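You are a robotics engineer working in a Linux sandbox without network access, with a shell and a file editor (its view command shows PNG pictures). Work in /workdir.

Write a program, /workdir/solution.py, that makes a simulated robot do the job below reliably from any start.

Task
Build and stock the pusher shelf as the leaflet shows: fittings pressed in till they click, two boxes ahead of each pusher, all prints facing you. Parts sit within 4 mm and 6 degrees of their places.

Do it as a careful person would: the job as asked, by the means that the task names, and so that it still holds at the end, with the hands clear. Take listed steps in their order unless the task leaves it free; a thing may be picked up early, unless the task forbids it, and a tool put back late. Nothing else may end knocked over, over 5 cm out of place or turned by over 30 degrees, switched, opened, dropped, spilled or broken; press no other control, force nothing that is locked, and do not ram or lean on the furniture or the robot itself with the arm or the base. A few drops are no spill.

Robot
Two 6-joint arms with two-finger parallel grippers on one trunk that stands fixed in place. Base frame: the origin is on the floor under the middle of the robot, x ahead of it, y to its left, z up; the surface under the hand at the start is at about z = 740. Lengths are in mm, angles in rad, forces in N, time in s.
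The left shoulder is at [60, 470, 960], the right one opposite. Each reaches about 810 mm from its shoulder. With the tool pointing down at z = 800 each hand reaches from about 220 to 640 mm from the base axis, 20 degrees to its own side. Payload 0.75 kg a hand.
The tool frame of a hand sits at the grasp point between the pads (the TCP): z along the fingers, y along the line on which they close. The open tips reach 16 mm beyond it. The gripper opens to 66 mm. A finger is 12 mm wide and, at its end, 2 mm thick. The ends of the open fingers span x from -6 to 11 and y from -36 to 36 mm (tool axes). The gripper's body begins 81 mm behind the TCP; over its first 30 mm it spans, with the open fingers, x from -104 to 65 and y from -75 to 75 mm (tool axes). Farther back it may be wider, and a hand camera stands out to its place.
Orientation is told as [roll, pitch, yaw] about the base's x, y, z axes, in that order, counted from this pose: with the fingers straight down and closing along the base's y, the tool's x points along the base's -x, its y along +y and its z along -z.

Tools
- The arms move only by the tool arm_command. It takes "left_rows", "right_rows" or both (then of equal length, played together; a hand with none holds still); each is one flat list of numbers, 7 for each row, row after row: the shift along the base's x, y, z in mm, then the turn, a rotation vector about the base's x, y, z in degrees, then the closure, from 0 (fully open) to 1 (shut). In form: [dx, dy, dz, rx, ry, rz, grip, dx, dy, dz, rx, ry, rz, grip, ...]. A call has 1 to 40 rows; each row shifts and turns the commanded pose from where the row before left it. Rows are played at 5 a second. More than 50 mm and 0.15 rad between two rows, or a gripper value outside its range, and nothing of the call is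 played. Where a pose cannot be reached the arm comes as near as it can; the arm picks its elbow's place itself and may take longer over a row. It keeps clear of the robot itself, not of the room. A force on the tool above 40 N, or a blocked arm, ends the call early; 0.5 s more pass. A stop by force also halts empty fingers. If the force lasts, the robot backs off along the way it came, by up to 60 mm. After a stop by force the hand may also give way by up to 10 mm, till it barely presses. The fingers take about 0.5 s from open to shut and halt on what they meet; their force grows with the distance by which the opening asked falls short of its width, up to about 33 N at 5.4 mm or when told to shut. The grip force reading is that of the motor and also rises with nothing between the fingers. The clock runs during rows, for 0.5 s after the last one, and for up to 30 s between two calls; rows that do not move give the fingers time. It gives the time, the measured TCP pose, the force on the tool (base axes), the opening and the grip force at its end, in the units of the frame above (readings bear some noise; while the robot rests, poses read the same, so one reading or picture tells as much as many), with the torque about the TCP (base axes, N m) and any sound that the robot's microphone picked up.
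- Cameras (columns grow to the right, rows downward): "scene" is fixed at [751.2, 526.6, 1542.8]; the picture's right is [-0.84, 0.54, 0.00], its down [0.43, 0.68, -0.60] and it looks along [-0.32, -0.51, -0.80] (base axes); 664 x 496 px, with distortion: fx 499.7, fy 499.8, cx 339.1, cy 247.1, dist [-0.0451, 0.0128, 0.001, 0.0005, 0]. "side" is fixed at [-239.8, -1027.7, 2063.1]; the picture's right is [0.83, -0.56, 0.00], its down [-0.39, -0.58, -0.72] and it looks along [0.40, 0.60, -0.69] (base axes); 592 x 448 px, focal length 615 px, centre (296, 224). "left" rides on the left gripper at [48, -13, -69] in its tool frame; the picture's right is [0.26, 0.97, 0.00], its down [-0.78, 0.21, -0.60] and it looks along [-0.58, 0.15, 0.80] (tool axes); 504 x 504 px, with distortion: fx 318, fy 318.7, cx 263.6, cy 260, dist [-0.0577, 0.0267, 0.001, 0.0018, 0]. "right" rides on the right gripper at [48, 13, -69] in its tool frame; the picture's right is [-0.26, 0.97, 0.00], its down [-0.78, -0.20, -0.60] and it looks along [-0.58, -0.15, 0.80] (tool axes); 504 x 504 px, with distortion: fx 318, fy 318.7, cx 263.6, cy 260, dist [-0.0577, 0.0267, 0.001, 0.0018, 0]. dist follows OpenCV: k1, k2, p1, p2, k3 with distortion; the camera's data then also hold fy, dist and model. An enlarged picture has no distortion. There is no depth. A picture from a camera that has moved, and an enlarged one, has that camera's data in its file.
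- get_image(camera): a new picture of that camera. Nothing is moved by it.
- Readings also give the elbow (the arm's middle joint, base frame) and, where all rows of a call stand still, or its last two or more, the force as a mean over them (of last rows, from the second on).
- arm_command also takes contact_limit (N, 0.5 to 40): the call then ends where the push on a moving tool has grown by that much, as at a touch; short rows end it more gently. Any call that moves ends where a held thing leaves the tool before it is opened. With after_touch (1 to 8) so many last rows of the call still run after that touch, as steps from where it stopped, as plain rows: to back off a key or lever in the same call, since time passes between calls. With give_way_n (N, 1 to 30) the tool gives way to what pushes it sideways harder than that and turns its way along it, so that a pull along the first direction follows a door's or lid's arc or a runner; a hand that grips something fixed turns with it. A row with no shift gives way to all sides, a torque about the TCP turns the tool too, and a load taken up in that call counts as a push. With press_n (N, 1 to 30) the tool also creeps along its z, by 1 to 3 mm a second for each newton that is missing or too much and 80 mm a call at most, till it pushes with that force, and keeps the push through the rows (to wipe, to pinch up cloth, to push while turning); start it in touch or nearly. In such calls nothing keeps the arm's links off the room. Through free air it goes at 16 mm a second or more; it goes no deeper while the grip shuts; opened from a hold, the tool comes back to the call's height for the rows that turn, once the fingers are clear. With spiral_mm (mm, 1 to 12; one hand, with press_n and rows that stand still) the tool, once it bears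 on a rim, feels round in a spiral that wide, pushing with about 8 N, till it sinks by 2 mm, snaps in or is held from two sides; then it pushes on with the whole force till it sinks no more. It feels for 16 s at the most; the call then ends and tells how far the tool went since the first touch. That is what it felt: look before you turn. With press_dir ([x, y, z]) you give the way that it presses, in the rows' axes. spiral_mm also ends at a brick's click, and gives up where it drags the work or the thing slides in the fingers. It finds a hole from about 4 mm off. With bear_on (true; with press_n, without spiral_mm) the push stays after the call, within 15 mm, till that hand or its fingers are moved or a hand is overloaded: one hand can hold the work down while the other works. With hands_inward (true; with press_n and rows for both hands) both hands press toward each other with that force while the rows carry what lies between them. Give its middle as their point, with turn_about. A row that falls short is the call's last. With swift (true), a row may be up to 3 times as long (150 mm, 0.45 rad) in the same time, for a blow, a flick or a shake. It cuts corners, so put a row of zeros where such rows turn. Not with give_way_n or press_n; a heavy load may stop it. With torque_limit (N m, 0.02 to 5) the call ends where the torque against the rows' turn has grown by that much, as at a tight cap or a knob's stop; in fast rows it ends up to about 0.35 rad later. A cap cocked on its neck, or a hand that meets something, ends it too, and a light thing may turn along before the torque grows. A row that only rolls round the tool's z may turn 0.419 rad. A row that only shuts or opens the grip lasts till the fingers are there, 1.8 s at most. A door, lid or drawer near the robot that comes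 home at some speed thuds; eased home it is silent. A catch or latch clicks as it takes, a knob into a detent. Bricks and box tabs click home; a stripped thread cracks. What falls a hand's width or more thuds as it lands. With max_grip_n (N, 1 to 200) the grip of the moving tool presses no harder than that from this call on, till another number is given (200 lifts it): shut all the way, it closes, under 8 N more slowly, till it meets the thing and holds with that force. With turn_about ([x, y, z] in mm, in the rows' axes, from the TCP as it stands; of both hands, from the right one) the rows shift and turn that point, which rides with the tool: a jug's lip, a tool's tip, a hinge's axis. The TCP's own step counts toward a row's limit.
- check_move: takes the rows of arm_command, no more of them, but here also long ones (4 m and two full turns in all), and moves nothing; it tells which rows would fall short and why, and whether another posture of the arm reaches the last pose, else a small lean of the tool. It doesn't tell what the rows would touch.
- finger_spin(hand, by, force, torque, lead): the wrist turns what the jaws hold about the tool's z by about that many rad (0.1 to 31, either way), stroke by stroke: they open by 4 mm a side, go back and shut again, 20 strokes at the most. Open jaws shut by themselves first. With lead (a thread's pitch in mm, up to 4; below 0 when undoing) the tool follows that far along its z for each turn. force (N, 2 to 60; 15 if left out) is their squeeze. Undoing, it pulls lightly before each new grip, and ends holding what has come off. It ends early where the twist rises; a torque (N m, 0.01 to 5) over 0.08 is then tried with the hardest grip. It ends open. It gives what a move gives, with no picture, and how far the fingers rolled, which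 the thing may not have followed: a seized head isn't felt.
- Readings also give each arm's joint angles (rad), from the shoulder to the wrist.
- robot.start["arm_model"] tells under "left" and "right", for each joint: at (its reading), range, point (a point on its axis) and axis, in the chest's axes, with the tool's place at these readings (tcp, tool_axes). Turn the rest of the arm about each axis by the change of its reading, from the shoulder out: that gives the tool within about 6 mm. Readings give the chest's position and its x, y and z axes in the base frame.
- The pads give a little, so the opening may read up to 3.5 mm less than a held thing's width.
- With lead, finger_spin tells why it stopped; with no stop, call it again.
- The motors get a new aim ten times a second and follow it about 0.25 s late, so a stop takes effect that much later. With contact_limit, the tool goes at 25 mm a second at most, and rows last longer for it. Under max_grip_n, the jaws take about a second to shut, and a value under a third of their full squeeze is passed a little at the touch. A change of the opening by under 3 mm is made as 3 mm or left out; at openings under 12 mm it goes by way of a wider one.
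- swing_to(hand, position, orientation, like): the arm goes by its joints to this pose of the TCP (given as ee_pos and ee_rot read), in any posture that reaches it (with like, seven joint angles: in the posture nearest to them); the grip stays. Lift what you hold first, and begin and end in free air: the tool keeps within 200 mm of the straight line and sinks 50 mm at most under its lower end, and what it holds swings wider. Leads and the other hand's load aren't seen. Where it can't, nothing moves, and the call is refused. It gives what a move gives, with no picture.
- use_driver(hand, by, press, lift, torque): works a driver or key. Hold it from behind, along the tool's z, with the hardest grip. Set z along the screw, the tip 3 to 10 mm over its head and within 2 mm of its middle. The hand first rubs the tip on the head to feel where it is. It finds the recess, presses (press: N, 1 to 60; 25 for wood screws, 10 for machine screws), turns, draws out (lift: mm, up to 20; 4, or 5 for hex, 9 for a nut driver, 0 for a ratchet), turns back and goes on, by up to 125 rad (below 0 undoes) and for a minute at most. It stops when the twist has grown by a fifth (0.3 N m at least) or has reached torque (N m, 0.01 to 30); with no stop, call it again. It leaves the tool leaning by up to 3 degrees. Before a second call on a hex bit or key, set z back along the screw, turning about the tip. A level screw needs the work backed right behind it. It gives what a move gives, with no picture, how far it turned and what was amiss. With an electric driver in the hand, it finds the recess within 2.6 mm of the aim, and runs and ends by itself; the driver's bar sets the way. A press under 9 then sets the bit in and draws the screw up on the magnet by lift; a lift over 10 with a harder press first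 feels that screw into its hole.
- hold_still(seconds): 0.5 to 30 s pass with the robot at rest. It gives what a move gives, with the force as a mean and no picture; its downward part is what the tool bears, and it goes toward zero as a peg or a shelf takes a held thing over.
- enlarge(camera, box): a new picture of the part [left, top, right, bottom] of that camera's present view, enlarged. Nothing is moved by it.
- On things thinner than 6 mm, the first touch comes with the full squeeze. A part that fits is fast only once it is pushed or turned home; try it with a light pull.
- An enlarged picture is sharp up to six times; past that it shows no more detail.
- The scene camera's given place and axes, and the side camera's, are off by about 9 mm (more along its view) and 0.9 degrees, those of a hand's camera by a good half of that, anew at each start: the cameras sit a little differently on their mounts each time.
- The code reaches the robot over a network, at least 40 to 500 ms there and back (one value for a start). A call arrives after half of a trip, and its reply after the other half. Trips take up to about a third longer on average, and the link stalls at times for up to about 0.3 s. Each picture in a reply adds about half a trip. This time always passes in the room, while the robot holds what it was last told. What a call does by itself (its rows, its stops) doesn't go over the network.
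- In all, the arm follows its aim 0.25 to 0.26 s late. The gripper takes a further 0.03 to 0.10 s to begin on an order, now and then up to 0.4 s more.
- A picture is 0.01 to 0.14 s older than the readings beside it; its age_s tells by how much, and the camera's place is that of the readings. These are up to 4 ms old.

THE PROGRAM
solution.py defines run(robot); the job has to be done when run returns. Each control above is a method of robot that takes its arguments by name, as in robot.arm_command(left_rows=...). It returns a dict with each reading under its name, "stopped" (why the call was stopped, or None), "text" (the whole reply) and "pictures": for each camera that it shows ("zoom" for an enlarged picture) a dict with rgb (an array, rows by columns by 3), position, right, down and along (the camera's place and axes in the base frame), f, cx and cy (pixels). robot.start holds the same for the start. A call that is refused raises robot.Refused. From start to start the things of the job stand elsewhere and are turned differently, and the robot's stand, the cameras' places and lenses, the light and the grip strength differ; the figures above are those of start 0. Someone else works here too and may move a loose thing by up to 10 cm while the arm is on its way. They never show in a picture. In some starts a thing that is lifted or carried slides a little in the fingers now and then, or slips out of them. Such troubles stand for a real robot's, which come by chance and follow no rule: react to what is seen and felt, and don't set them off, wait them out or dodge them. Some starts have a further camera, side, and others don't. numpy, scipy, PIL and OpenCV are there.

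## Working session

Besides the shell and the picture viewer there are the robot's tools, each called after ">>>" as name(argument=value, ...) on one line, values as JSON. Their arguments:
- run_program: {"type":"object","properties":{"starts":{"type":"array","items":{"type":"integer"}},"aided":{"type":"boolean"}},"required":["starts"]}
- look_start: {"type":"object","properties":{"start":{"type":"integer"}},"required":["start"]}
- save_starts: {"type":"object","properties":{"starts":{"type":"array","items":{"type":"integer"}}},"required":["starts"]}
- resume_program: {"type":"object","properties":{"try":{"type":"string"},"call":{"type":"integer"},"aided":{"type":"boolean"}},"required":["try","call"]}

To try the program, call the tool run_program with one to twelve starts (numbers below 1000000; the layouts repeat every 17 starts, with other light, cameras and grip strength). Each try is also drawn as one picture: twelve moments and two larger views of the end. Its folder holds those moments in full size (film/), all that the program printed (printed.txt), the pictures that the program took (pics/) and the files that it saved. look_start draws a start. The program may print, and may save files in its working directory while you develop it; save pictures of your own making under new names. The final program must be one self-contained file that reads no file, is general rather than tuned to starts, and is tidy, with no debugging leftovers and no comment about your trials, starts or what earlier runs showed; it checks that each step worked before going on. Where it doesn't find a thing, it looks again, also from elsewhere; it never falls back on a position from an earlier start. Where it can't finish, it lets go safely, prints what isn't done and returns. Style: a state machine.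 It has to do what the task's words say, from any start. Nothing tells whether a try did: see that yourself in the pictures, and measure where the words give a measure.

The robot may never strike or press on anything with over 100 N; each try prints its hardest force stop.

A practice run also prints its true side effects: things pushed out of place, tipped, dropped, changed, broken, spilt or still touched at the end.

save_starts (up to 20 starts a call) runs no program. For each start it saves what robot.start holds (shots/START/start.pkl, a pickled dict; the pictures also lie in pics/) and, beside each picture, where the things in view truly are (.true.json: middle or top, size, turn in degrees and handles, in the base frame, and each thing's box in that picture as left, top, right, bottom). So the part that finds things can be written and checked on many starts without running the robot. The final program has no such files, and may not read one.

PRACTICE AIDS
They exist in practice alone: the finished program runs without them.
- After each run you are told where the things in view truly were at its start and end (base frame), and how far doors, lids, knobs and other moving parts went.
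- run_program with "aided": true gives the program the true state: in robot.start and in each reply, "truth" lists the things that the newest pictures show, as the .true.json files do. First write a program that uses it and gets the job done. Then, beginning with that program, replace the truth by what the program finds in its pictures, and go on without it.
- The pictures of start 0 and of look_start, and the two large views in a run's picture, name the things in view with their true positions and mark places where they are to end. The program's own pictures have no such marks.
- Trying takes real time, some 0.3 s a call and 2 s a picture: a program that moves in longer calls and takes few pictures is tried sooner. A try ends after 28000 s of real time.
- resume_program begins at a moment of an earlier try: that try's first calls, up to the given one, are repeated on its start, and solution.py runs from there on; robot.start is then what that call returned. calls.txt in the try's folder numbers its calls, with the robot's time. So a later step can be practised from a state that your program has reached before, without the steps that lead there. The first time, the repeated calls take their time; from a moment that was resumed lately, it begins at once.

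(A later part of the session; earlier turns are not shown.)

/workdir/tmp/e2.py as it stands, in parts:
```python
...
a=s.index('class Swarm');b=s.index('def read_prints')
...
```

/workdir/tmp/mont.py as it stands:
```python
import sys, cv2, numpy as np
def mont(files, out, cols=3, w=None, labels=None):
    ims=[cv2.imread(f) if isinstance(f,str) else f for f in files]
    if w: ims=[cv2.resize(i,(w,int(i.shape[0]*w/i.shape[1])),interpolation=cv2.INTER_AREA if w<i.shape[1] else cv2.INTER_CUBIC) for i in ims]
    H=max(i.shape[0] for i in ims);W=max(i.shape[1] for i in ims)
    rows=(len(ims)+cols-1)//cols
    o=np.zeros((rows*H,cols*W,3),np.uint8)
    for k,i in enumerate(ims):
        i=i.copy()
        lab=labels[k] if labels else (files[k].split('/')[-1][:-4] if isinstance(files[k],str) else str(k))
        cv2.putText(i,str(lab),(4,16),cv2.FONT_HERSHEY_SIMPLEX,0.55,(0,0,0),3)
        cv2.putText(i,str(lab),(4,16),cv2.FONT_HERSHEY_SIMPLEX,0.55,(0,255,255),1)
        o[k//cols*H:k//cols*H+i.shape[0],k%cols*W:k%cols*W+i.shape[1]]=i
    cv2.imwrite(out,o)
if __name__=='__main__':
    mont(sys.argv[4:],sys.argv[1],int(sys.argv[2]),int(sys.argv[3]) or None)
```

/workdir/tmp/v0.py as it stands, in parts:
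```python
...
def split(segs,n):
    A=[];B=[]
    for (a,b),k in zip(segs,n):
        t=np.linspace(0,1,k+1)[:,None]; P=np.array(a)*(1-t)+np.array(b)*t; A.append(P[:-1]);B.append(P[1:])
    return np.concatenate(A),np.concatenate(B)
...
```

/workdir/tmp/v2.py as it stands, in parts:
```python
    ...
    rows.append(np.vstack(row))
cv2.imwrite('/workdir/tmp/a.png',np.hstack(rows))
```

```bash
cd /workdir; ls runs/053_start99
```

```text
calls.pkl
calls.txt
film
film.png
log.txt
pics
printed.txt
solution.py
states.pkl
```

```bash
cd /workdir; cat src/g_job.py
```

```text
# --------------------------------------------------------------------------------------------------- job

# How the helper best looks at a part that goes in: azimuth, elevation and distance.
OUTLOOKS = {"fence": (-62, 36, 300), "strip": (-55, 28, 300), "flag": (-50, 28, 330)}
# How high over its seat a fitting may be let go, and how hard a part is pressed in the fingers and under them.
ENTERED = {"track": 4.7, "divider": 3.3, "fence": 6, "strip": 8, "flag": 5}
PRESS_HELD = {"track": 8, "divider": 26, "fence": 29, "strip": 12, "flag": 26}
PRESS_FREE = {**dict.fromkeys(CLICKING, 32), "strip": 12, **dict.fromkeys(BOX_LOOKS, 9)}


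class Job:
    """The state machine.  Each state is a method that does one step, checks it and gives the next state."""

    TROUBLES = 25

    def __init__(self, robot):
        self.link = Link(robot)
        self.arms = {side: Arm(self.link, side) for side in SIGN}
        self.world = World(self.arms)
        self.eyes = Eyes(self.link, self.world)
        self.builder, self.helper = self.arms[BUILDER], self.arms[HELPER]
        self.todo = list(STEPS)
        self.unread, self.lost = [], {}
        self.plan = self.focus = None
        self.troubles = self.retries = self.presses = 0

    def run(self, state=None):
        state = state or self.calibrate
        while state:
            try:
                state = state()
            except Trouble as trouble:
                print(f"Trouble: {trouble}")
                self.troubles += 1
                self.world.setbacks += 1
                state = self.recover if self.troubles < self.TROUBLES + 4 else self.report if state == self.give_up else self.give_up

    # -- moving about

    def move(self, arm, joints):
        """Takes an arm along a free route; the other arm makes room if it has nothing to hold."""
        other = self.arms[OTHER[arm.side]]
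        crowded = arm.blocks(joints).gap(other.blocks(), 40) < 40
        route = None if crowded and not other.load else self.world.route(arm, joints)
        if route is None and not other.load:
            self.send_home(other)
            route = self.world.route(arm, joints)
        if route is None:
            raise Trouble(f"the {arm.side} arm has no free way")
        arm.follow(route)

    def send_home(self, arm):
        if abs(arm.joints - HOME[arm.side]).max() > 0.1:
            route = self.world.route(arm, HOME[arm.side])
            if route is None:
                raise Trouble(f"the {arm.side} arm has no free way home")
            arm.follow(route)

    def hover(self, arm, tool, heights=(70, 95, 120, 150)):
        """Brings the tool to the least height above a pose at which all is clear, with the other arm out of the way."""
        other = self.arms[OTHER[arm.side]]
        if not other.load and arm.blocks(solve_joints(arm.side, tool)).gap(other.blocks(), 60) < 60:
            self.send_home(other)
        options = [solve_joints(arm.side, raised(arm.side, tool, height)) for height in heights]
        gaps = arm.blocks(np.array(options)).gap(self.world.obstacles(), 18)
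        self.move(arm, options[gaps.argmax()])

    def tour(self, viewpoints, centre=(0, 0), sides=SIGN):
        """Views from each of these viewpoints, about a centre, that the free arms can take."""
        views = []
        for arm in (self.arms[side] for side in sides if not self.arms[side].load):
            sign = SIGN[arm.side]
            arm.open_to(FULL_OPENING)
            for x, y, *angles in np.array(viewpoints) * [1, sign, sign, 1, 1, sign]:
                joints = self.world.viewpoint(arm, (centre[X] + x, centre[Y] + y, TABLE), *angles)
                if joints is not None:
                    self.move(arm, joints)
                    views.append(self.eyes.look(arm))
            self.send_home(arm)
        return views

    def missing(self, *kinds):
        """How many things of each kind are needed but not known."""
        needed = Counter(step.kind for step in self.todo if not kinds or step.kind in kinds)
        return needed - Counter(thing.kind for thing in self.world.things if thing not in self.world.built)

    def varied(self, viewpoints):
        """After a trouble, things are looked at from other places than before."""
        return np.array(viewpoints) + self.world.random.normal(0, (25, 25, 15, 5, 15, 10), np.shape(viewpoints)) * (self.troubles > 0)

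    def note_prints(self, views, things):
        self.unread += [box for box in things if box.kind in BOX_LOOKS and read_prints(views, box, self.world.things) < 0.5]

    # -- states: getting to know the table

    def calibrate(self):
        """Finds each camera's place on its hand."""
        for arm in self.arms.values():
            arm.offsets = arm.usual_offsets = np.zeros(6)
            arm.rise(max(1040 - arm.tool[Z, 3], 1))
        for arm in self.arms.values():
            arm.follow([HOME[arm.side]])
        for arm in self.arms.values():
            arm.follow([solve_joints(arm.side, shift(560, 220 * SIGN[arm.side], 1050) @ turn(Y, -45 * DEG) @ TOOL_DOWN)])
            widths = {}
            for opening in (40, 16):
                arm.open_to(opening)
                widths[self.eyes.look(arm)] = arm.width
            if share(calibrate_mount(arm, widths)) < 0.4:
                raise Trouble(f"the {arm.side} camera does not show the fingers clearly")
        return self.survey

    def survey(self):
        """Calibrates the joints on the deck, and finds everything on the table."""
        world, eyes = self.world, self.eyes
        world.things = []
        views = self.tour(self.varied(TABLE_VIEWS))
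        sightings = sight_deck(views)
        if not sightings:
            raise Trouble("the deck is not to be seen")
        closer = self.tour(self.varied(DECK_VIEWS), np.median([pose[:2, 3] for pose in sightings.values()], 0))
        views += closer
        world.deck = calibrate_on_deck(self.arms, {**sightings, **sight_deck(closer)})
        world.things = [world.deck]
        eyes.recalibrate(views)
        for _ in range(3):
            if wanted := self.missing(*BOX_LOOKS) + Counter(stand=int(world.stand is None)):
                eyes.find(views, wanted, TABLE_REGION)
                eyes.recalibrate(views)
                world.stand = next((thing for thing in world.things if thing.kind == "stand"), None)
        if world.stand is None or self.missing(*BOX_LOOKS).total() > 1:
            world.stand = None
            raise Trouble("the stand and the boxes are not all to be seen")
        eyes.find_stand_parts(views)
        eyes.find(views, self.missing(), TABLE_REGION)
        corners = join([thing.hull for thing in world.things]).corners()[..., :2]
        world.bounds = np.array([corners.min((0, 1)) - [0, 15], corners.max((0, 1))])
        eyes.find_leaflet(views)
        self.note_prints(views, world.loose)
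        return self.search if self.missing() else self.choose

    def search(self):
        """Looks again: around the place where something went wrong, then all over the table.

        What is found nowhere may still be, hard to see, where it was, or in the stand: the hand will look closely.
        """
        world, views, known = self.world, [], list(self.world.things)
        if self.focus is not None:
            views = self.tour(self.varied(CLOSE_VIEWS), self.focus, sorted(SIGN, key=lambda side: norm(SHOULDER[side][:2] - self.focus))[:1])
            self.eyes.audit(views)
            self.eyes.find(views, self.missing(), self.focus + [[-230], [230]], toppled=True, propped=True)
        if self.missing() or self.focus is None:
            views += self.tour(self.varied(TABLE_VIEWS))
            self.eyes.audit(views)
            self.eyes.find(views, self.missing(), TABLE_REGION, toppled=True)
            for thing in known:
                if thing not in world.things and self.missing(thing.kind) and world.has_room_for(thing):
                    world.things.append(thing)
            world.expect_in_stand(self.missing(*IN_STAND))
        self.note_prints(views, [thing for thing in world.things if thing not in known])
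        self.lost, self.focus = {**dict.fromkeys(self.missing(), self.focus), **self.lost}, None
        return self.choose

    def read_box(self):
        """Looks squarely at both broad faces of a box whose front is in doubt."""
        box, views = self.plan.thing, []
        arm = self.arms[self.plan.legs[0].side]
        arm.open_to(FULL_OPENING)
        for normal in (box.pose[:3, Y], -box.pose[:3, Y]):
            points = box.middle + 16 * normal + np.outer((-20, 0, 20), box.pose[:3, Z])
            joints = self.world.viewpoint(arm, box.middle, np.arctan2(normal[Y], normal[X]) / DEG + 180, 55, 260, points=points)
            if joints is not None and normal[Z] > -0.5:
                self.move(arm, joints)
                views.append(self.eyes.look(arm))
                self.eyes.confirm(views[-1:], box)
        read_prints(views, box, self.world.things)
        self.unread.remove(box)
        return self.choose

    # -- states: bringing a part

    def choose(self):
        world, self.plan, self.retries = self.world, None, 0
        if not self.todo or self.troubles >= self.TROUBLES:
            return self.park
        steps = [step for step in self.todo if step.stage == self.todo[0].stage]
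        things = [thing for thing in world.loose if thing.kind == steps[0].kind]
        self.plan = world.plan_tidying(steps)
        if not self.plan and not things:
            self.focus = self.lost.get(steps[0].kind)
            raise Trouble(f"no {steps[0].kind} is known")
        if not self.plan and world.deck_is_placed():
            self.plan = world.plan_part(steps, things)
        if not self.plan and not world.deck_is_placed(strictly=True):
            self.plan = world.plan_deck([step for step in self.todo if step.kind == "track"])
        self.plan = self.plan or world.plan_clearing([thing for thing in things if thing.moves < 3 and not thing.base])
        if not self.plan:
            raise Trouble(f"there is no way to go on with the {steps[0].name}")
        return self.read_box if self.plan.thing in self.unread else self.reach

    def reach(self):
        """Brings the fingers to their grip on the thing, looking twice on the way down."""
        world, thing, (side, grip, _) = self.world, self.plan.thing, self.plan.legs[0]
        arm = self.arms[side]

        def goal(height=0.0):
            return shift(z=height) @ (levelled(thing.pose @ grip.pose) if grip.width else thing.pose @ grip.pose)

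        arm.open_to(max(grip.opening, 45))
        self.hover(arm, goal())
        expected = thing.middle
        self.eyes.confirm([self.eyes.look(arm)], thing, afresh=True)
        if norm(thing.middle - expected) > 12:
            raise Trouble(f"the {thing.kind} has been moved")
        arm.open_to(grip.opening)
        arm.go_straight(goal(22))
        if grip.width:
            self.eyes.confirm([self.eyes.look(arm)], thing)
        arm.home_in(goal(20), tolerance=1.5, tries=2)
        floors = TABLE_TOP + join([world.deck.hull, world.stand.hull] * thing.is_propped)
        touches = thing is world.deck or not grip.width or fingers(grip.opening).at(goal(-3)).gap(floors, 1) < 0
        arm.go_straight(goal(3 if touches else 0.5), 8.0)
        left = arm.home_in(goal(2.5 * touches), tolerance=1.2, height_weight=0.25 if touches else 0.7)
        if norm(left * [1, 1, 0.6 if touches else 1]) > 5:
            raise Trouble(f"the {side} hand does not get down to the {thing.kind}")
        if touches:
            arm.touch_down()
        return self.slide_deck if thing is world.deck else self.pick if grip.width else self.drag

    def pick(self):
        """Shuts the fingers, easing them upward if one catches on an edge below the thing, and lifts it."""
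        side, grip, _ = self.plan.legs[0]
        arm = self.arms[side]
        arm.open_to(0)
        for _ in range(4):
            if arm.width > grip.width + 2.5:
                arm.go_straight(shift(z=1) @ arm.tool, 4.0)
        arm.take(self.plan.thing, grip)
        arm.rise(45)
        return self.next_leg()

    def next_leg(self):
        return self.hand_over if len(self.plan.legs) > 1 else self.insert if self.plan.step else self.set_down

    def drag(self):
        """Draws a flat thing along the table under the fingertips."""
        thing, (side, _, poses) = self.plan.thing, self.plan.legs[0]
        arm = self.arms[side]
        arm.push(6)
        arm.haul(poses[-1] @ invert(poses[0]) @ arm.tool)
        arm.ease()
        arm.rise(70)
        thing.pose = poses[-1]
        self.forget(thing)
        self.plan = None
        return self.search

    def slide_deck(self):
        """Takes the deck's weight, and slides and turns it in short moves, making up for how far it trails."""
        world, deck, (side, grip, poses) = self.world, self.world.deck, self.plan.legs[0]
        arm, gripped = self.arms[side], apply(grip.pose, TIP)
        deck.moves += 1
        if deck.moves % 12 == 0:
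            raise Trouble("the deck does not come to its place")
        arm.open_to(0)
        floor = apply(arm.tool, TIP)[Z]
        arm.take_weight(4)
        for pose in (*poses[2:-1:2], *[poses[-1]] * 4):
            lead = yaw_of(invert(deck.pose) @ arm.tool @ invert(grip.pose))
            tips = apply(invert(deck.pose) @ arm.tool, TIP)
            if arm.width < grip.width - 4 or abs(lead) > 28 * DEG or norm(tips - gripped) > 20 or TABLE + tips[Z] > floor + 4.5:
                break
            if norm(difference(deck.pose, pose) * [1, 1, 0, 0, 0, 150]) > 6:
                before = arm.tool
                arm.go_straight(pose @ shift(*tips[:2], floor + 1.5) @ turn(Z, lead) @ shift(*-gripped - (0, 0, TABLE)) @ grip.pose, 10.0)
                world.set_local_poses({deck: flattened(arm.tool @ invert(before) @ deck.pose)})
                views = [self.eyes.look(arm)]
                found = self.eyes.measure(views, {**self.eyes.landmarks(views, deck), deck: BORNE}, (40, *FAR))[deck]
                world.set_local_poses({deck: flattened(deck.pose)})
                if found < FOUND:
                    break
        arm.ease()
        arm.open_to(grip.opening)
        arm.rise(75)
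        self.eyes.confirm([self.eyes.look(arm)], deck, afresh=True)
        return self.choose

    def hand_over(self):
        thing, (giving, taking, *rest) = self.plan.thing, self.plan.legs
        giver, taker = self.arms[giving.side], self.arms[taking.side]

        def goal(distance):
            return thing.pose @ taking.grip.pose @ shift(z=-distance)

        self.move(giver, solve_joints(giver.side, giving.target @ giving.grip.pose))
        taker.open_to(taking.grip.opening + 8)
        self.move(taker, solve_joints(taker.side, goal(65)))
        self.eyes.confirm([self.eyes.look(taker), self.eyes.look(giver)], thing, afresh=True)
        taker.go_straight(goal(28))
        self.eyes.confirm([self.eyes.look(taker), self.eyes.look(giver)], thing)
        taker.home_in(goal(22), tolerance=1.5, tries=2)
        taker.go_straight(goal(0), 10.0)
        taker.home_in(goal(0), tolerance=1.2, tries=2)
        taker.take(thing, taking.grip)
        self.plan = self.plan._replace(legs=[taking, *rest])
        giver.let_go(16)
        giver.go_straight(giver.tool @ shift(z=-giving.grip.opening - 25))
        return self.next_leg()

    def set_down(self):
        """Puts the held thing on a free place, or back into the stand."""
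        world, thing, (side, _, target) = self.world, self.plan.thing, self.plan.legs[0]
        arm = self.arms[side]
        slot = invert(world.stand.pose) @ target if thing.shape.hull.at(target).gap(world.stand.hull, 1) < 0 else None

        def goal(height):
            return shift(z=height) @ (target if slot is None else world.stand.pose @ slot) @ invert(arm.load.pose)

        self.hover(arm, goal(0), (40, 70, 100))
        if slot is not None:
            views = [self.eyes.look(arm)]
            self.eyes.measure(views, self.eyes.landmarks(views, world.stand), NEAR)
        arm.go_straight(goal(15))
        arm.home_in(goal(14), tolerance=2.5 if slot is None else 1.0)
        arm.go_straight(goal(-1), 6.0, free=False)
        if (arm.tool - goal(0))[Z, 3] > 5:
            arm.touch_down()
        if (arm.tool - goal(0))[Z, 3] > (12 if slot is None else 8) and self.retries < 5:
            raise Trouble(f"the {thing.kind} does not get down")
        arm.ease()
        arm.let_go(12)
        thing.pose, thing.moves = shift(*(thing.pose - target)[:2, 3]) @ target, thing.moves + 1
        if slot is not None:
            thing.put_on(world.stand, slot)
        arm.rise(75)
        self.eyes.confirm([self.eyes.look(arm)], thing, afresh=True)
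        return self.choose

    # -- states: building a part in

    def post(self, arm, thing, poses):
        """Puts an arm's camera where it sees, past the other arm, the foot of a thing that is about to take these poses."""
        world, other = self.world, self.arms[OTHER[arm.side]]
        corners = thing.shape.hull[:1].at(poses[-1]).corners()[0]
        points = corners[corners[:, Z].argsort()[:4]] + [0, 0, 14]
        tools = poses[[0, -1]] @ invert(thing.pose) @ other.tool
        bodies = join([arm_blocks(other.side, joints, other.width) for joints in solve_joints(other.side, tools)])
        arm.open_to(FULL_OPENING)
        outlook = OUTLOOKS.get(thing.kind, (-60, 35, 300)) if arm is self.helper else (35, 40, 290)
        outlook += world.random.uniform((-15, -3, -30), (15, 12, 30)) * (self.retries > 0)
        face = poses[-1, :3, thing.shape.hull.halves[-1].argmin()]
        joints = world.viewpoint(arm, points.mean(0), *outlook, points=points, face=face, also=bodies)
        if joints is None:
            raise Trouble(f"the place of the {thing.kind} cannot be watched")
        self.move(arm, joints)

    def watch(self, thing):
        middle = (thing.middle + thing.pose[:3, 3]) / 2
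        return [self.eyes.look(arm, None if arm.load else middle) for arm in (self.builder, self.helper)]

    def sight(self, thing):
        """Measures a thing against the deck with both cameras; gives its pose in the deck's frame."""
        self.eyes.confirm(self.watch(thing), self.world.deck, thing)
        return self.world.on_deck(thing)

    def line_up(self, thing, pose, tolerance):
        """Brings the held thing to a pose over the deck, by sight, till looking again changes little."""
        arm, world = self.builder, self.world

        def is_near(first, second):
            return abs(difference(first, second) * [1, 1, 0.5, 40, 40, 70]).max() < tolerance

        def approach():
            goal = world.deck.pose @ pose @ invert(arm.load.pose)
            gap = difference(arm.tool, goal)
            if norm(gap[:3]) > 6 or norm(gap[3:5]) > 1.2 * DEG:
                arm.go_straight(shift(z=1) @ goal, 12.0)
            arm.home_in(goal, arm.load.pose[:3, 3], 0.9 * tolerance, 6, 0.4)

        approach()
        for _ in range(3):
            expected, seen = world.on_deck(thing), self.sight(thing)
            if not is_near(seen, pose):
                approach()
            if is_near(seen, pose) or is_near(seen, expected):
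                break

    def insert(self):
        """Brings the part over its seat, where the helper watches it; the clear fence shows only lower down."""
        thing, arm, deck = self.plan.thing, self.builder, self.world.deck
        ways = deck.pose @ self.way_in()
        self.hover(arm, ways[0] @ invert(arm.load.pose), (0, 25, 50, 80))
        self.post(self.helper, thing, ways)
        self.eyes.confirm(self.watch(thing), deck, *[thing] * (thing.kind != "fence"), afresh=True)
        self.presses = 0
        return self.stock if thing.kind in BOX_LOOKS else self.fit_in

    def way_in(self):
        return way_in(self.plan.step) @ invert(self.plan.step.seat) @ self.plan.legs[0].target

    def fit_in(self):
        """Lowers a fitting into its pocket and presses it.

        If it stays on the rim, the hand feels for the way in, or lines it up anew, a little toward its lower end.
        """
        thing, step, target, arm, deck = self.plan.thing, self.plan.step, self.plan.legs[0].target, self.builder, self.world.deck
        _, low, home = self.way_in()
        clicks, depth = self.link.clicks, (home - low)[:3, 3]
        half = thing.shape.length * thing.shape.hull.halves[0] * (thing.kind != "flag")
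        for attempt in range(4):
            if attempt % 2 and thing.kind not in ("fence", "strip"):
                arm.feel_in(10)
            else:
                if attempt:
                    arm.rise(max((low - self.world.on_deck(thing))[Z, 3], 0) + 3)
                self.line_up(thing, low, 0.9)
                arm.go_straight(shift(*deck.pose[:3, :3] @ depth) @ arm.tool, 3.0, free=False)
            arm.press(PRESS_HELD[thing.kind], arm.load.pose[:3, 3])
            arm.ease()
            if self.link.clicks > clicks:
                self.release(target)
                return self.step_done
            seen = self.sight(thing)
            ends = apply(seen, [-half, half])
            heights = ends[:, Z] - step.seat[Z, 3]
            if (heights.mean() if thing.kind == "track" else heights.max()) < ENTERED[thing.kind] and norm((seen - target)[:2, 3]) < 4.5:
                self.release(between(seen, target, 2)[1])
                return self.press_home if thing.kind in CLICKING else self.check
            if np.ptp(heights) > 2:
                low = shift(*1.5 * unit(ends[heights.argmin()] - ends[heights.argmax()])[:2]) @ low
        raise Trouble(f"the {step.name} does not go in")

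    def release(self, seat):
        """Lets go of a fitting and draws back; the leaning strip is first nudged upright, so that it drops home."""
        thing, arm, deck = self.plan.thing, self.builder, self.world.deck
        arm.let_go(5)
        thing.put_on(deck, seat)
        if thing.kind == "strip":
            arm.go_straight(shift(*3 * deck.pose[:3, Y]) @ arm.tool, 4.0, free=False)
        arm.go_straight(arm.tool @ shift(z=-25), 10.0)
        arm.rise(40)

    def stock(self):
        """Pushes the pusher back with the box, and lowers the box behind the fence; if it lands on a divider, tries beside."""
        thing, arm, world = self.plan.thing, self.builder, self.world
        high, back, down = self.way_in()
        ahead = [box for box in world.built if box.kind == thing.kind]

        def reaches(pose):
            arm.go_straight(world.deck.pose @ pose @ invert(arm.load.pose), 6.0, free=False)
            return world.on_deck(thing)[Z, 3] < pose[Z, 3] + 6

        self.line_up(thing, high, 2.0)
        reaches(back)
        for box in ahead:
            box.put_on(world.deck, shift(y=33) @ self.plan.step.seat)
        for aside in shift(x=np.array([0, 2.5, -2.5, 0])):
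            self.line_up(thing, aside @ back, 1.5)
            if reaches(aside @ shift(z=-20) @ back) and reaches(aside @ down):
                arm.let_go(16)
                thing.put_on(world.deck, self.plan.step.seat)
                for box in ahead:
                    box.put_on(world.deck, shift(y=28) @ self.plan.step.seat)
                arm.rise(45)
                return self.press_home if ahead else self.check
            arm.rise(max(back[Z, 3] - world.on_deck(thing)[Z, 3], 1))
        raise Trouble(f"the {self.plan.step.name} does not go down")

    def press_home(self):
        """Presses a part down with the shut fingertips, on its higher side, and draws it toward its seat."""
        thing, target, arm, deck = self.plan.thing, self.plan.legs[0].target, self.builder, self.world.deck
        self.presses += 1
        top = 10 if thing.kind == "track" else thing.shape.hull.corners()[..., Z].max()
        halves = thing.shape.hull.halves[0, :2]
        along, most = np.eye(3)[halves.argmax()], min(0.4 * halves.max(), 28)
        asides = (np.clip(400 * thing.seat[Z, :3] @ along, -most, most), 0, most, -most)
        grips = (self.world.touch(BUILDER, thing, aside * along + [0, 0, top]) for aside in asides)
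        grip = next((grip for grip in grips if grip.merit > UNFIT / 2), None)
        if grip is None:
            raise Trouble(f"the {thing.kind} cannot be reached to press it")
        self.hover(arm, thing.pose @ grip.pose, (35, 60, 90))
        arm.open_to(0)
        arm.go_straight(shift(z=16) @ thing.pose @ grip.pose, 12.0)
        if norm(arm.home_in(shift(z=15) @ thing.pose @ grip.pose, tolerance=1.5, tries=3)[:2]) > 4:
            raise Trouble(f"the fingertips do not get over the {thing.kind}")
        clicks = self.link.clicks
        arm.go_straight(thing.pose @ grip.pose, 5.0, free=False)
        astray = (apply(deck.pose @ target @ grip.pose, TIP) - apply(thing.pose @ grip.pose, TIP))[:2]
        if norm(astray) > 3:
            arm.push(4)
            arm.haul(shift(*astray) @ arm.tool)
        arm.press(PRESS_FREE[thing.kind])
        arm.ease()
        arm.rise(60)
        thing.put_on(deck, between(thing.seat, target, 2)[1])
        return self.step_done if self.link.clicks > clicks else self.check

    def check(self):
        """Looks at a part that was let go without a click: it is in its seat, is pressed again or is taken up anew."""
        thing, target = self.plan.thing, self.plan.legs[0].target
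        for arm in (self.builder, self.helper):
            self.post(arm, thing, thing.pose[None])
        error = abs(difference(target, self.sight(thing)))
        off, askew = error[:2].max(), norm(error[3:]) / DEG - self.presses
        if thing.kind in BOX_LOOKS:
            is_home = off < 6 and error[Z] < 2 and askew < 3
        elif thing.kind in CLICKING:
            is_home = off < 3.8 and error[Z] < 0.7 and askew < 3 and self.presses > 1
        else:
            is_home = off < 3.8 and error[Z] < 2.5 and askew < 5.5
        if is_home:
            return self.step_done
        if off < 9 and askew < 20 and self.presses < 3:
            return self.press_home
        if self.retries < 2:
            self.retries += 1
            thing.put_on(self.world.deck, between(thing.seat, target, 2)[1])
            return self.check
        print(f"The {self.plan.step.name} is not in its seat.")
        self.troubles += 1
        thing.base = None
        return self.choose

    def step_done(self):
        if self.plan.thing.kind in CLICKING:
            self.plan.thing.put_on(self.world.deck, self.plan.legs[0].target)
        self.todo.remove(self.plan.step)
        self.world.setbacks = 0
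        print(f"The {self.plan.step.name} is in.")
        return self.choose

    # -- states: after a trouble, and at the end

    def forget(self, thing):
        """Strikes a part whose place is in doubt off the list; the search begins where it was last."""
        self.focus = self.lost[thing.kind] = thing.middle[:2]
        thing.moves += thing.base is self.world.stand
        if thing is not self.world.deck and (thing.base is not self.world.stand or thing.moves > 1):
            self.world.things.remove(thing)

    def recover(self):
        """Draws the hands back.  A held part is tried again, and then put down; one left at its seat is checked."""
        world = self.world
        for arm in self.arms.values():
            if not arm.holding:
                arm.let_go(10)
        for arm in sorted(self.arms.values(), key=lambda arm: arm.holding):
            near = join([thing.hull for thing in world.things if world.holders.get(thing) is not arm]) + TABLE_TOP
            if arm.blocks().gap(near, 25) < 25:
                arm.back_off()
        if world.stand is None:
            return self.calibrate if self.troubles < 4 else self.report
        for thing, arm in world.holders.items():
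            self.retries += 1
            if self.retries > 3 or self.troubles >= self.TROUBLES:
                self.plan = world.plan_put_down(arm)
            return self.review if self.retries == 2 else self.next_leg()
        if self.plan:
            thing, step = self.plan.thing, self.plan.step
            if step and len(self.plan.legs) == 1 and norm((world.on_deck(thing) - step.seat)[:3, 3]) < 40 and self.retries < 5:
                self.retries += 1
                thing.put_on(world.deck, between(world.on_deck(thing), self.plan.legs[0].target, 2)[1])
                return self.check
            self.forget(thing)
        self.plan = None
        return self.search if self.troubles < self.TROUBLES else self.park

    def review(self):
        """While one hand holds a part, the other looks whether the deck has been moved."""
        world, holder = self.world, self.arms[self.plan.legs[0].side]
        self.send_home(holder)
        self.eyes.audit(self.tour(self.varied(CLOSE_VIEWS), world.deck.pose[:2, 3]))
        if self.plan.step and not world.deck_is_placed():
            self.plan = world.plan_put_down(holder)
        return self.next_leg()

    def give_up(self):
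        """Lowers what is still held till it rests on something, and lets go."""
        for thing, arm in self.world.holders.items():
            arm.send([(0, 0, -10, 0, 0, 0)] * int((thing.hull.corners()[..., Z].min() - TABLE) / 10 + 2), contact_limit=6)
            arm.let_go(12)
            arm.back_off()
        return self.report

    def park(self):
        for arm in self.arms.values():
            self.send_home(arm)
        return self.report

    def report(self):
        print("Not done: " + ", ".join(step.name for step in self.todo) if self.todo else "The shelf is built and stocked.")
        return None


def run(robot):
    Job(robot).run()
```

View /workdir/runs/053_start99/film.png

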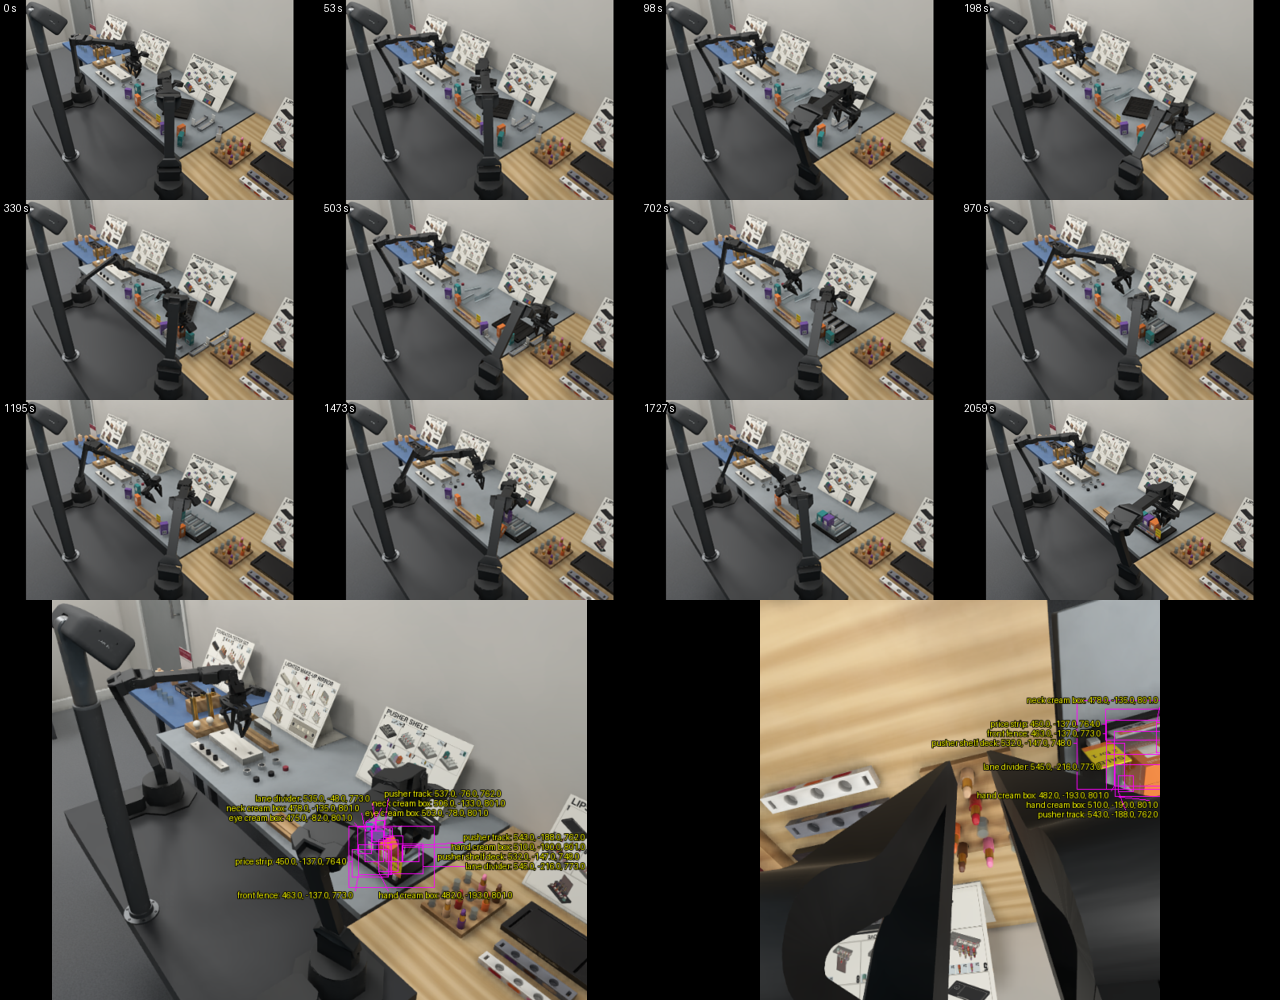

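```bash
cd /workdir; export OMP_NUM_THREADS=1 OPENBLAS_NUM_THREADS=1; cat dev/lib.py | head -120; ls runs/053_start99/pics | tail -8; cat runs/053_start99/printed.txt | head -40
```

```text
import sys,pickle,glob,json,os,time
sys.path.insert(0,'/workdir/tmp')
from mont import mont
for _f in sorted(glob.glob('/workdir/src/*.py')): exec(compile(open(_f).read(),_f,'exec'))
np.set_printoptions(suppress=True,precision=2,linewidth=170)
def rundir(run): return run if os.path.isdir(run) else sorted(glob.glob(f'/workdir/runs/*{run}')+glob.glob(f'/workdir/runs/{run}_*'))[-1]
def states(run):
    f=open(rundir(run)+'/states.pkl','rb');out=[]
    while True:
        try: out.append(pickle.load(f))
        except Exception: return out
def start_no(run): return int(rundir(run).split('start')[-1].split('_')[0])
def first_start(run):
    for d in sorted(glob.glob(f'/workdir/runs/*_start{start_no(run)}'))[::-1]:
        if os.path.exists(d+'/calls.pkl'):
            n,kw,r=pickle.load(open(d+'/calls.pkl','rb'))
            if not kw.get('n'):
                for p in r['pictures'].values(): p['rgb']=cv2.imdecode(p['rgb'],1)
                return r
class Pic(dict):
    def __getitem__(s,k):
        v=dict.__getitem__(s,k)
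        return cv2.imdecode(v,1) if k=='rgb' and v.ndim<3 else v
def calls(run):
    run=rundir(run)
    f=open(run+'/calls.pkl','rb');out=[]
    while True:
        try: n,kw,r=pickle.load(f)
        except Exception: return out
        if 'pictures' in r: r['pictures']={k:Pic(p) for k,p in r['pictures'].items()}
        out.append((n,kw,r))
def bgr(rgb,g=0.75): return (255*(rgb[:,:,::-1]/255.)**g).astype(np.uint8)
def truths(st):
    out={}
    for f in glob.glob(f'/workdir/shots/{st}/pics/*.true.json'):
        for t in json.load(open(f))['things']: out[t['name'],tuple(t['centre'])]=t
    return list(out.values())
class FakeRobot:
    def __init__(s,start): s.start=start
def replay(run):
    """yields (index, name, kw, reply, link, arms) with the link's readings kept up to date"""
    C=calls(run);link=Link(FakeRobot(C[0][2]));arms={s:Arm(link,s) for s in SIGN}
    for i,(n,kw,r) in enumerate(C):
        link.readings.update(r);yield i,n,kw,r,link,arms
KIND={'deck':'deck','track':'track','divider':'divider','fence':'fence','strip':'strip','eye':'teal','neck':'purple','hand':'orange'}
def true_thing(t):
    kind=[v for k,v in KIND.items() if k in t['name']][0];c=t['centre'];R=turn(Z,t['yaw']*DEG)
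    if kind=='divider' and t['tilt']>45: P=shift(*c)@R@turn(Y,98.4*DEG)@shift(z=-22)
    elif kind=='track': P=shift(c[0],c[1],t['foot_top_z'][0])@R
    else: P=shift(*c)@R@shift(z=-t['size'][2]/2)
    return Thing(kind,P)
def overlay(v,things,k=1,around=(),mask=False):
    im=cv2.resize(bgr(v.image),None,fx=k,fy=k,interpolation=cv2.INTER_CUBIC)
    if mask:
        m=cv2.resize(v.free,None,fx=k,fy=k,interpolation=cv2.INTER_NEAREST);cs,_=cv2.findContours(m,cv2.RETR_LIST,cv2.CHAIN_APPROX_SIMPLE);cv2.drawContours(im,cs,-1,(255,0,255),1)
    scene=join([t.parts for t in (*things,*around)])+TABLE_TOP+v.others
    for t in things:
        a,b,st=t.outline(v,scene)
        for a,b,s in zip(v.project(apply(t.pose,a)),v.project(apply(t.pose,b)),norm(st)):
            a,b=(a+.5)*k-.5,(b+.5)*k-.5
            cv2.line(im,tuple(((a*.8+b*.2)*16).astype(int)),tuple(((b*.8+a*.2)*16).astype(int)),(0,255,0) if s>.4 else (0,0,255),1,cv2.LINE_AA,4)
    return im
def load_survey():
    O=pickle.load(open('/workdir/tmp/survey.pkl','rb'));R={}
    for st,(V,D) in O.items():
        L=[]
        for d in V:
            v=View.__new__(View);v.__dict__.update(d);v.image=v.image.astype(np.float32);L.append(v)
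        R[st]=(L,D)
    return R
def centre(t): return t.hull.corners().mean((0,1))
def err(t,T):
    c=[u for u in T if u.kind==t.kind]
    if not c: return None
    u=min(c,key=lambda u:norm(centre(u)-centre(t)));d=difference(u.pose,t.pose);a=norm(d[3:])
    if t.kind in BOX_LOOKS or t.kind in('divider','fence'): a=min(a,norm(difference(u.pose@turn(Z,np.pi),t.pose)[3:]))
    return centre(t)-centre(u),a/DEG
def crop(v,t,around=(),k=3,size=300,plain=False):
    im=overlay(v,[] if plain else [t],k,around);p=v.project(t.hull.corners().reshape(-1,3));c=(p.min(0)+p.max(0))/2*k;r=(p.max(0)-p.min(0)).max()/2*k+16
    return cv2.resize(cv2.getRectSubPix(im,(int(2*r),int(2*r)),tuple(map(float,c))),(size,size),interpolation=cv2.INTER_AREA)
def align(K,T):
    """moves the true things into the frame of the found ones"""
    A=[];B=[]
    for k in K:
        c=[u for u in T if u.kind==k.kind]
        if c:
            u=min(c,key=lambda u:norm(centre(u)-centre(k)))
            if norm(centre(u)-centre(k))<25: A.append(centre(u)[:2]);B.append(centre(k)[:2])
    A,B=np.array(A),np.array(B);a,b=A-A.mean(0),B-B.mean(0);th=np.arctan2((a[:,0]*b[:,1]-a[:,1]*b[:,0]).sum(),(a*b).sum())
    G=shift(*B.mean(0))@turn(Z,th)@shift(*-A.mean(0))
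    for t in T: t.pose=G@t.pose
    return G
COL={'teal':(160,160,0),'purple':(200,0,130),'orange':(0,130,255),'deck':(0,0,0),'track':(100,100,100),'divider':(255,120,0),'fence':(0,160,0),'strip':(0,0,255),'stand':(0,160,220),'flag':(0,200,200),'leaflet':(180,180,180)}
def top(things,k=0.36,extra=()):
    im=np.full((int(700*k),int(1100*k),3),255,np.uint8);px=lambda P:np.c_[(550-P[:,1])*k,(880-P[:,0])*k].astype(np.int32)
    for h in SHOULDER: cv2.circle(im,tuple(map(int,px(SHOULDER[h][None])[0])),int(600*k),(220,220,220),1)
    for B,c in [(t.hull,COL[t.kind]) for t in things]+[(b,(0,0,255)) for b in extra]:
        for C in B.corners(): cv2.polylines(im,[cv2.convexHull(px(C))],True,c,1,cv2.LINE_AA)
    for t in things:
        if t.kind=='deck': cv2.polylines(im,[px(apply(t.pose,[(-114,-85,0),(114,-85,0)]))],True,(0,0,0),2,cv2.LINE_AA)
    cv2.rectangle(im,(0,0),(im.shape[1]-1,im.shape[0]-1),(0,0,0))
    return im
exec(open('/workdir/dev/log.py').read().replace('def run(robot)','def dev_run(robot)'))
class Replayer:
    """plays the logged replies back, from a call number on"""
    Refused=ZeroDivisionError
    def __init__(s,run,n=None):
        s.C=calls(run);s.n0=s.C[0][1].get('n',0);s.n=s.n0 if n is None else n;s.start=first_start(run);s.t=0
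    def readings(s):
        rd={}
        for c in s.C[:s.n-s.n0+1]: rd.update(c[2])
        return rd
    def __getattr__(s,name):
        def f(**kw):
            s.n+=1
            if s.n-s.n0>=len(s.C): raise StopIteration
            c=s.C[s.n-s.n0]
            if c[0]!=name: raise StopIteration(f'diverged at {s.n}: {name} vs {c[0]}')
            return c[2]
        return f
992_left.json
992_left.png
993_right.json
993_right.png
995_left.json
995_left.png
996_right.json
996_right.png
The right track is in.
The middle track is in.
The left track is in.
The divider 3 is in.
The divider 1 is in.
The divider 2 is in.
The divider 4 is in.
The fence is in.
The first teal box is in.
The second teal box is in.
Trouble: the right arm was stopped: stopped in row 8 (right hand): the force on the tool passed its limit at 40 N (the readings are from after the stop); the commanded pose is now the measured one
The first purple box is in.
The second purple box is in.
Trouble: the right hand has missed the orange
The first orange box is in.
The second orange box is in.
The price strip is in.
The flag is in.
The shelf is built and stocked.
```

```bash
cd /workdir; export OMP_NUM_THREADS=1 OPENBLAS_NUM_THREADS=1; cat > dev/ends.py <<'EOF'
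"""ends.py PREFIX : last left-hand picture of each try (the flag check), as a montage tmp/a.png"""
import sys,glob,cv2,numpy as np,os
ims=[]
for d in sorted(sum([glob.glob(f'/workdir/runs/{a}*') for a in sys.argv[1:]],[]),key=lambda d:int(d.split('start')[-1].split('_')[0])):
    fs=sorted(glob.glob(d+'/pics/*_left.png'),key=lambda f:int(os.path.basename(f).split('_')[0]))
    im=cv2.imread(fs[-1]);im=(255*(im/255.)**.75).astype(np.uint8)[0:330,60:460];im=cv2.resize(im,(400,330))
    cv2.putText(im,os.path.basename(d)[4:]+' '+os.path.basename(fs[-1])[:-9],(4,16),0,.5,(0,0,255),2);ims.append(im)
while len(ims)%4: ims.append(ims[0]*0)
cv2.imwrite('/workdir/tmp/a.png',np.vstack([np.hstack(ims[i:i+4]) for i in range(0,len(ims),4)]))
EOF
python3 dev/ends.py 053; for r in 99; do grep -n "Trouble" runs/053_start$r/log.txt | cut -c1-200; done; ls runs/053_start99/pics | wc -l
```

```text
558
```

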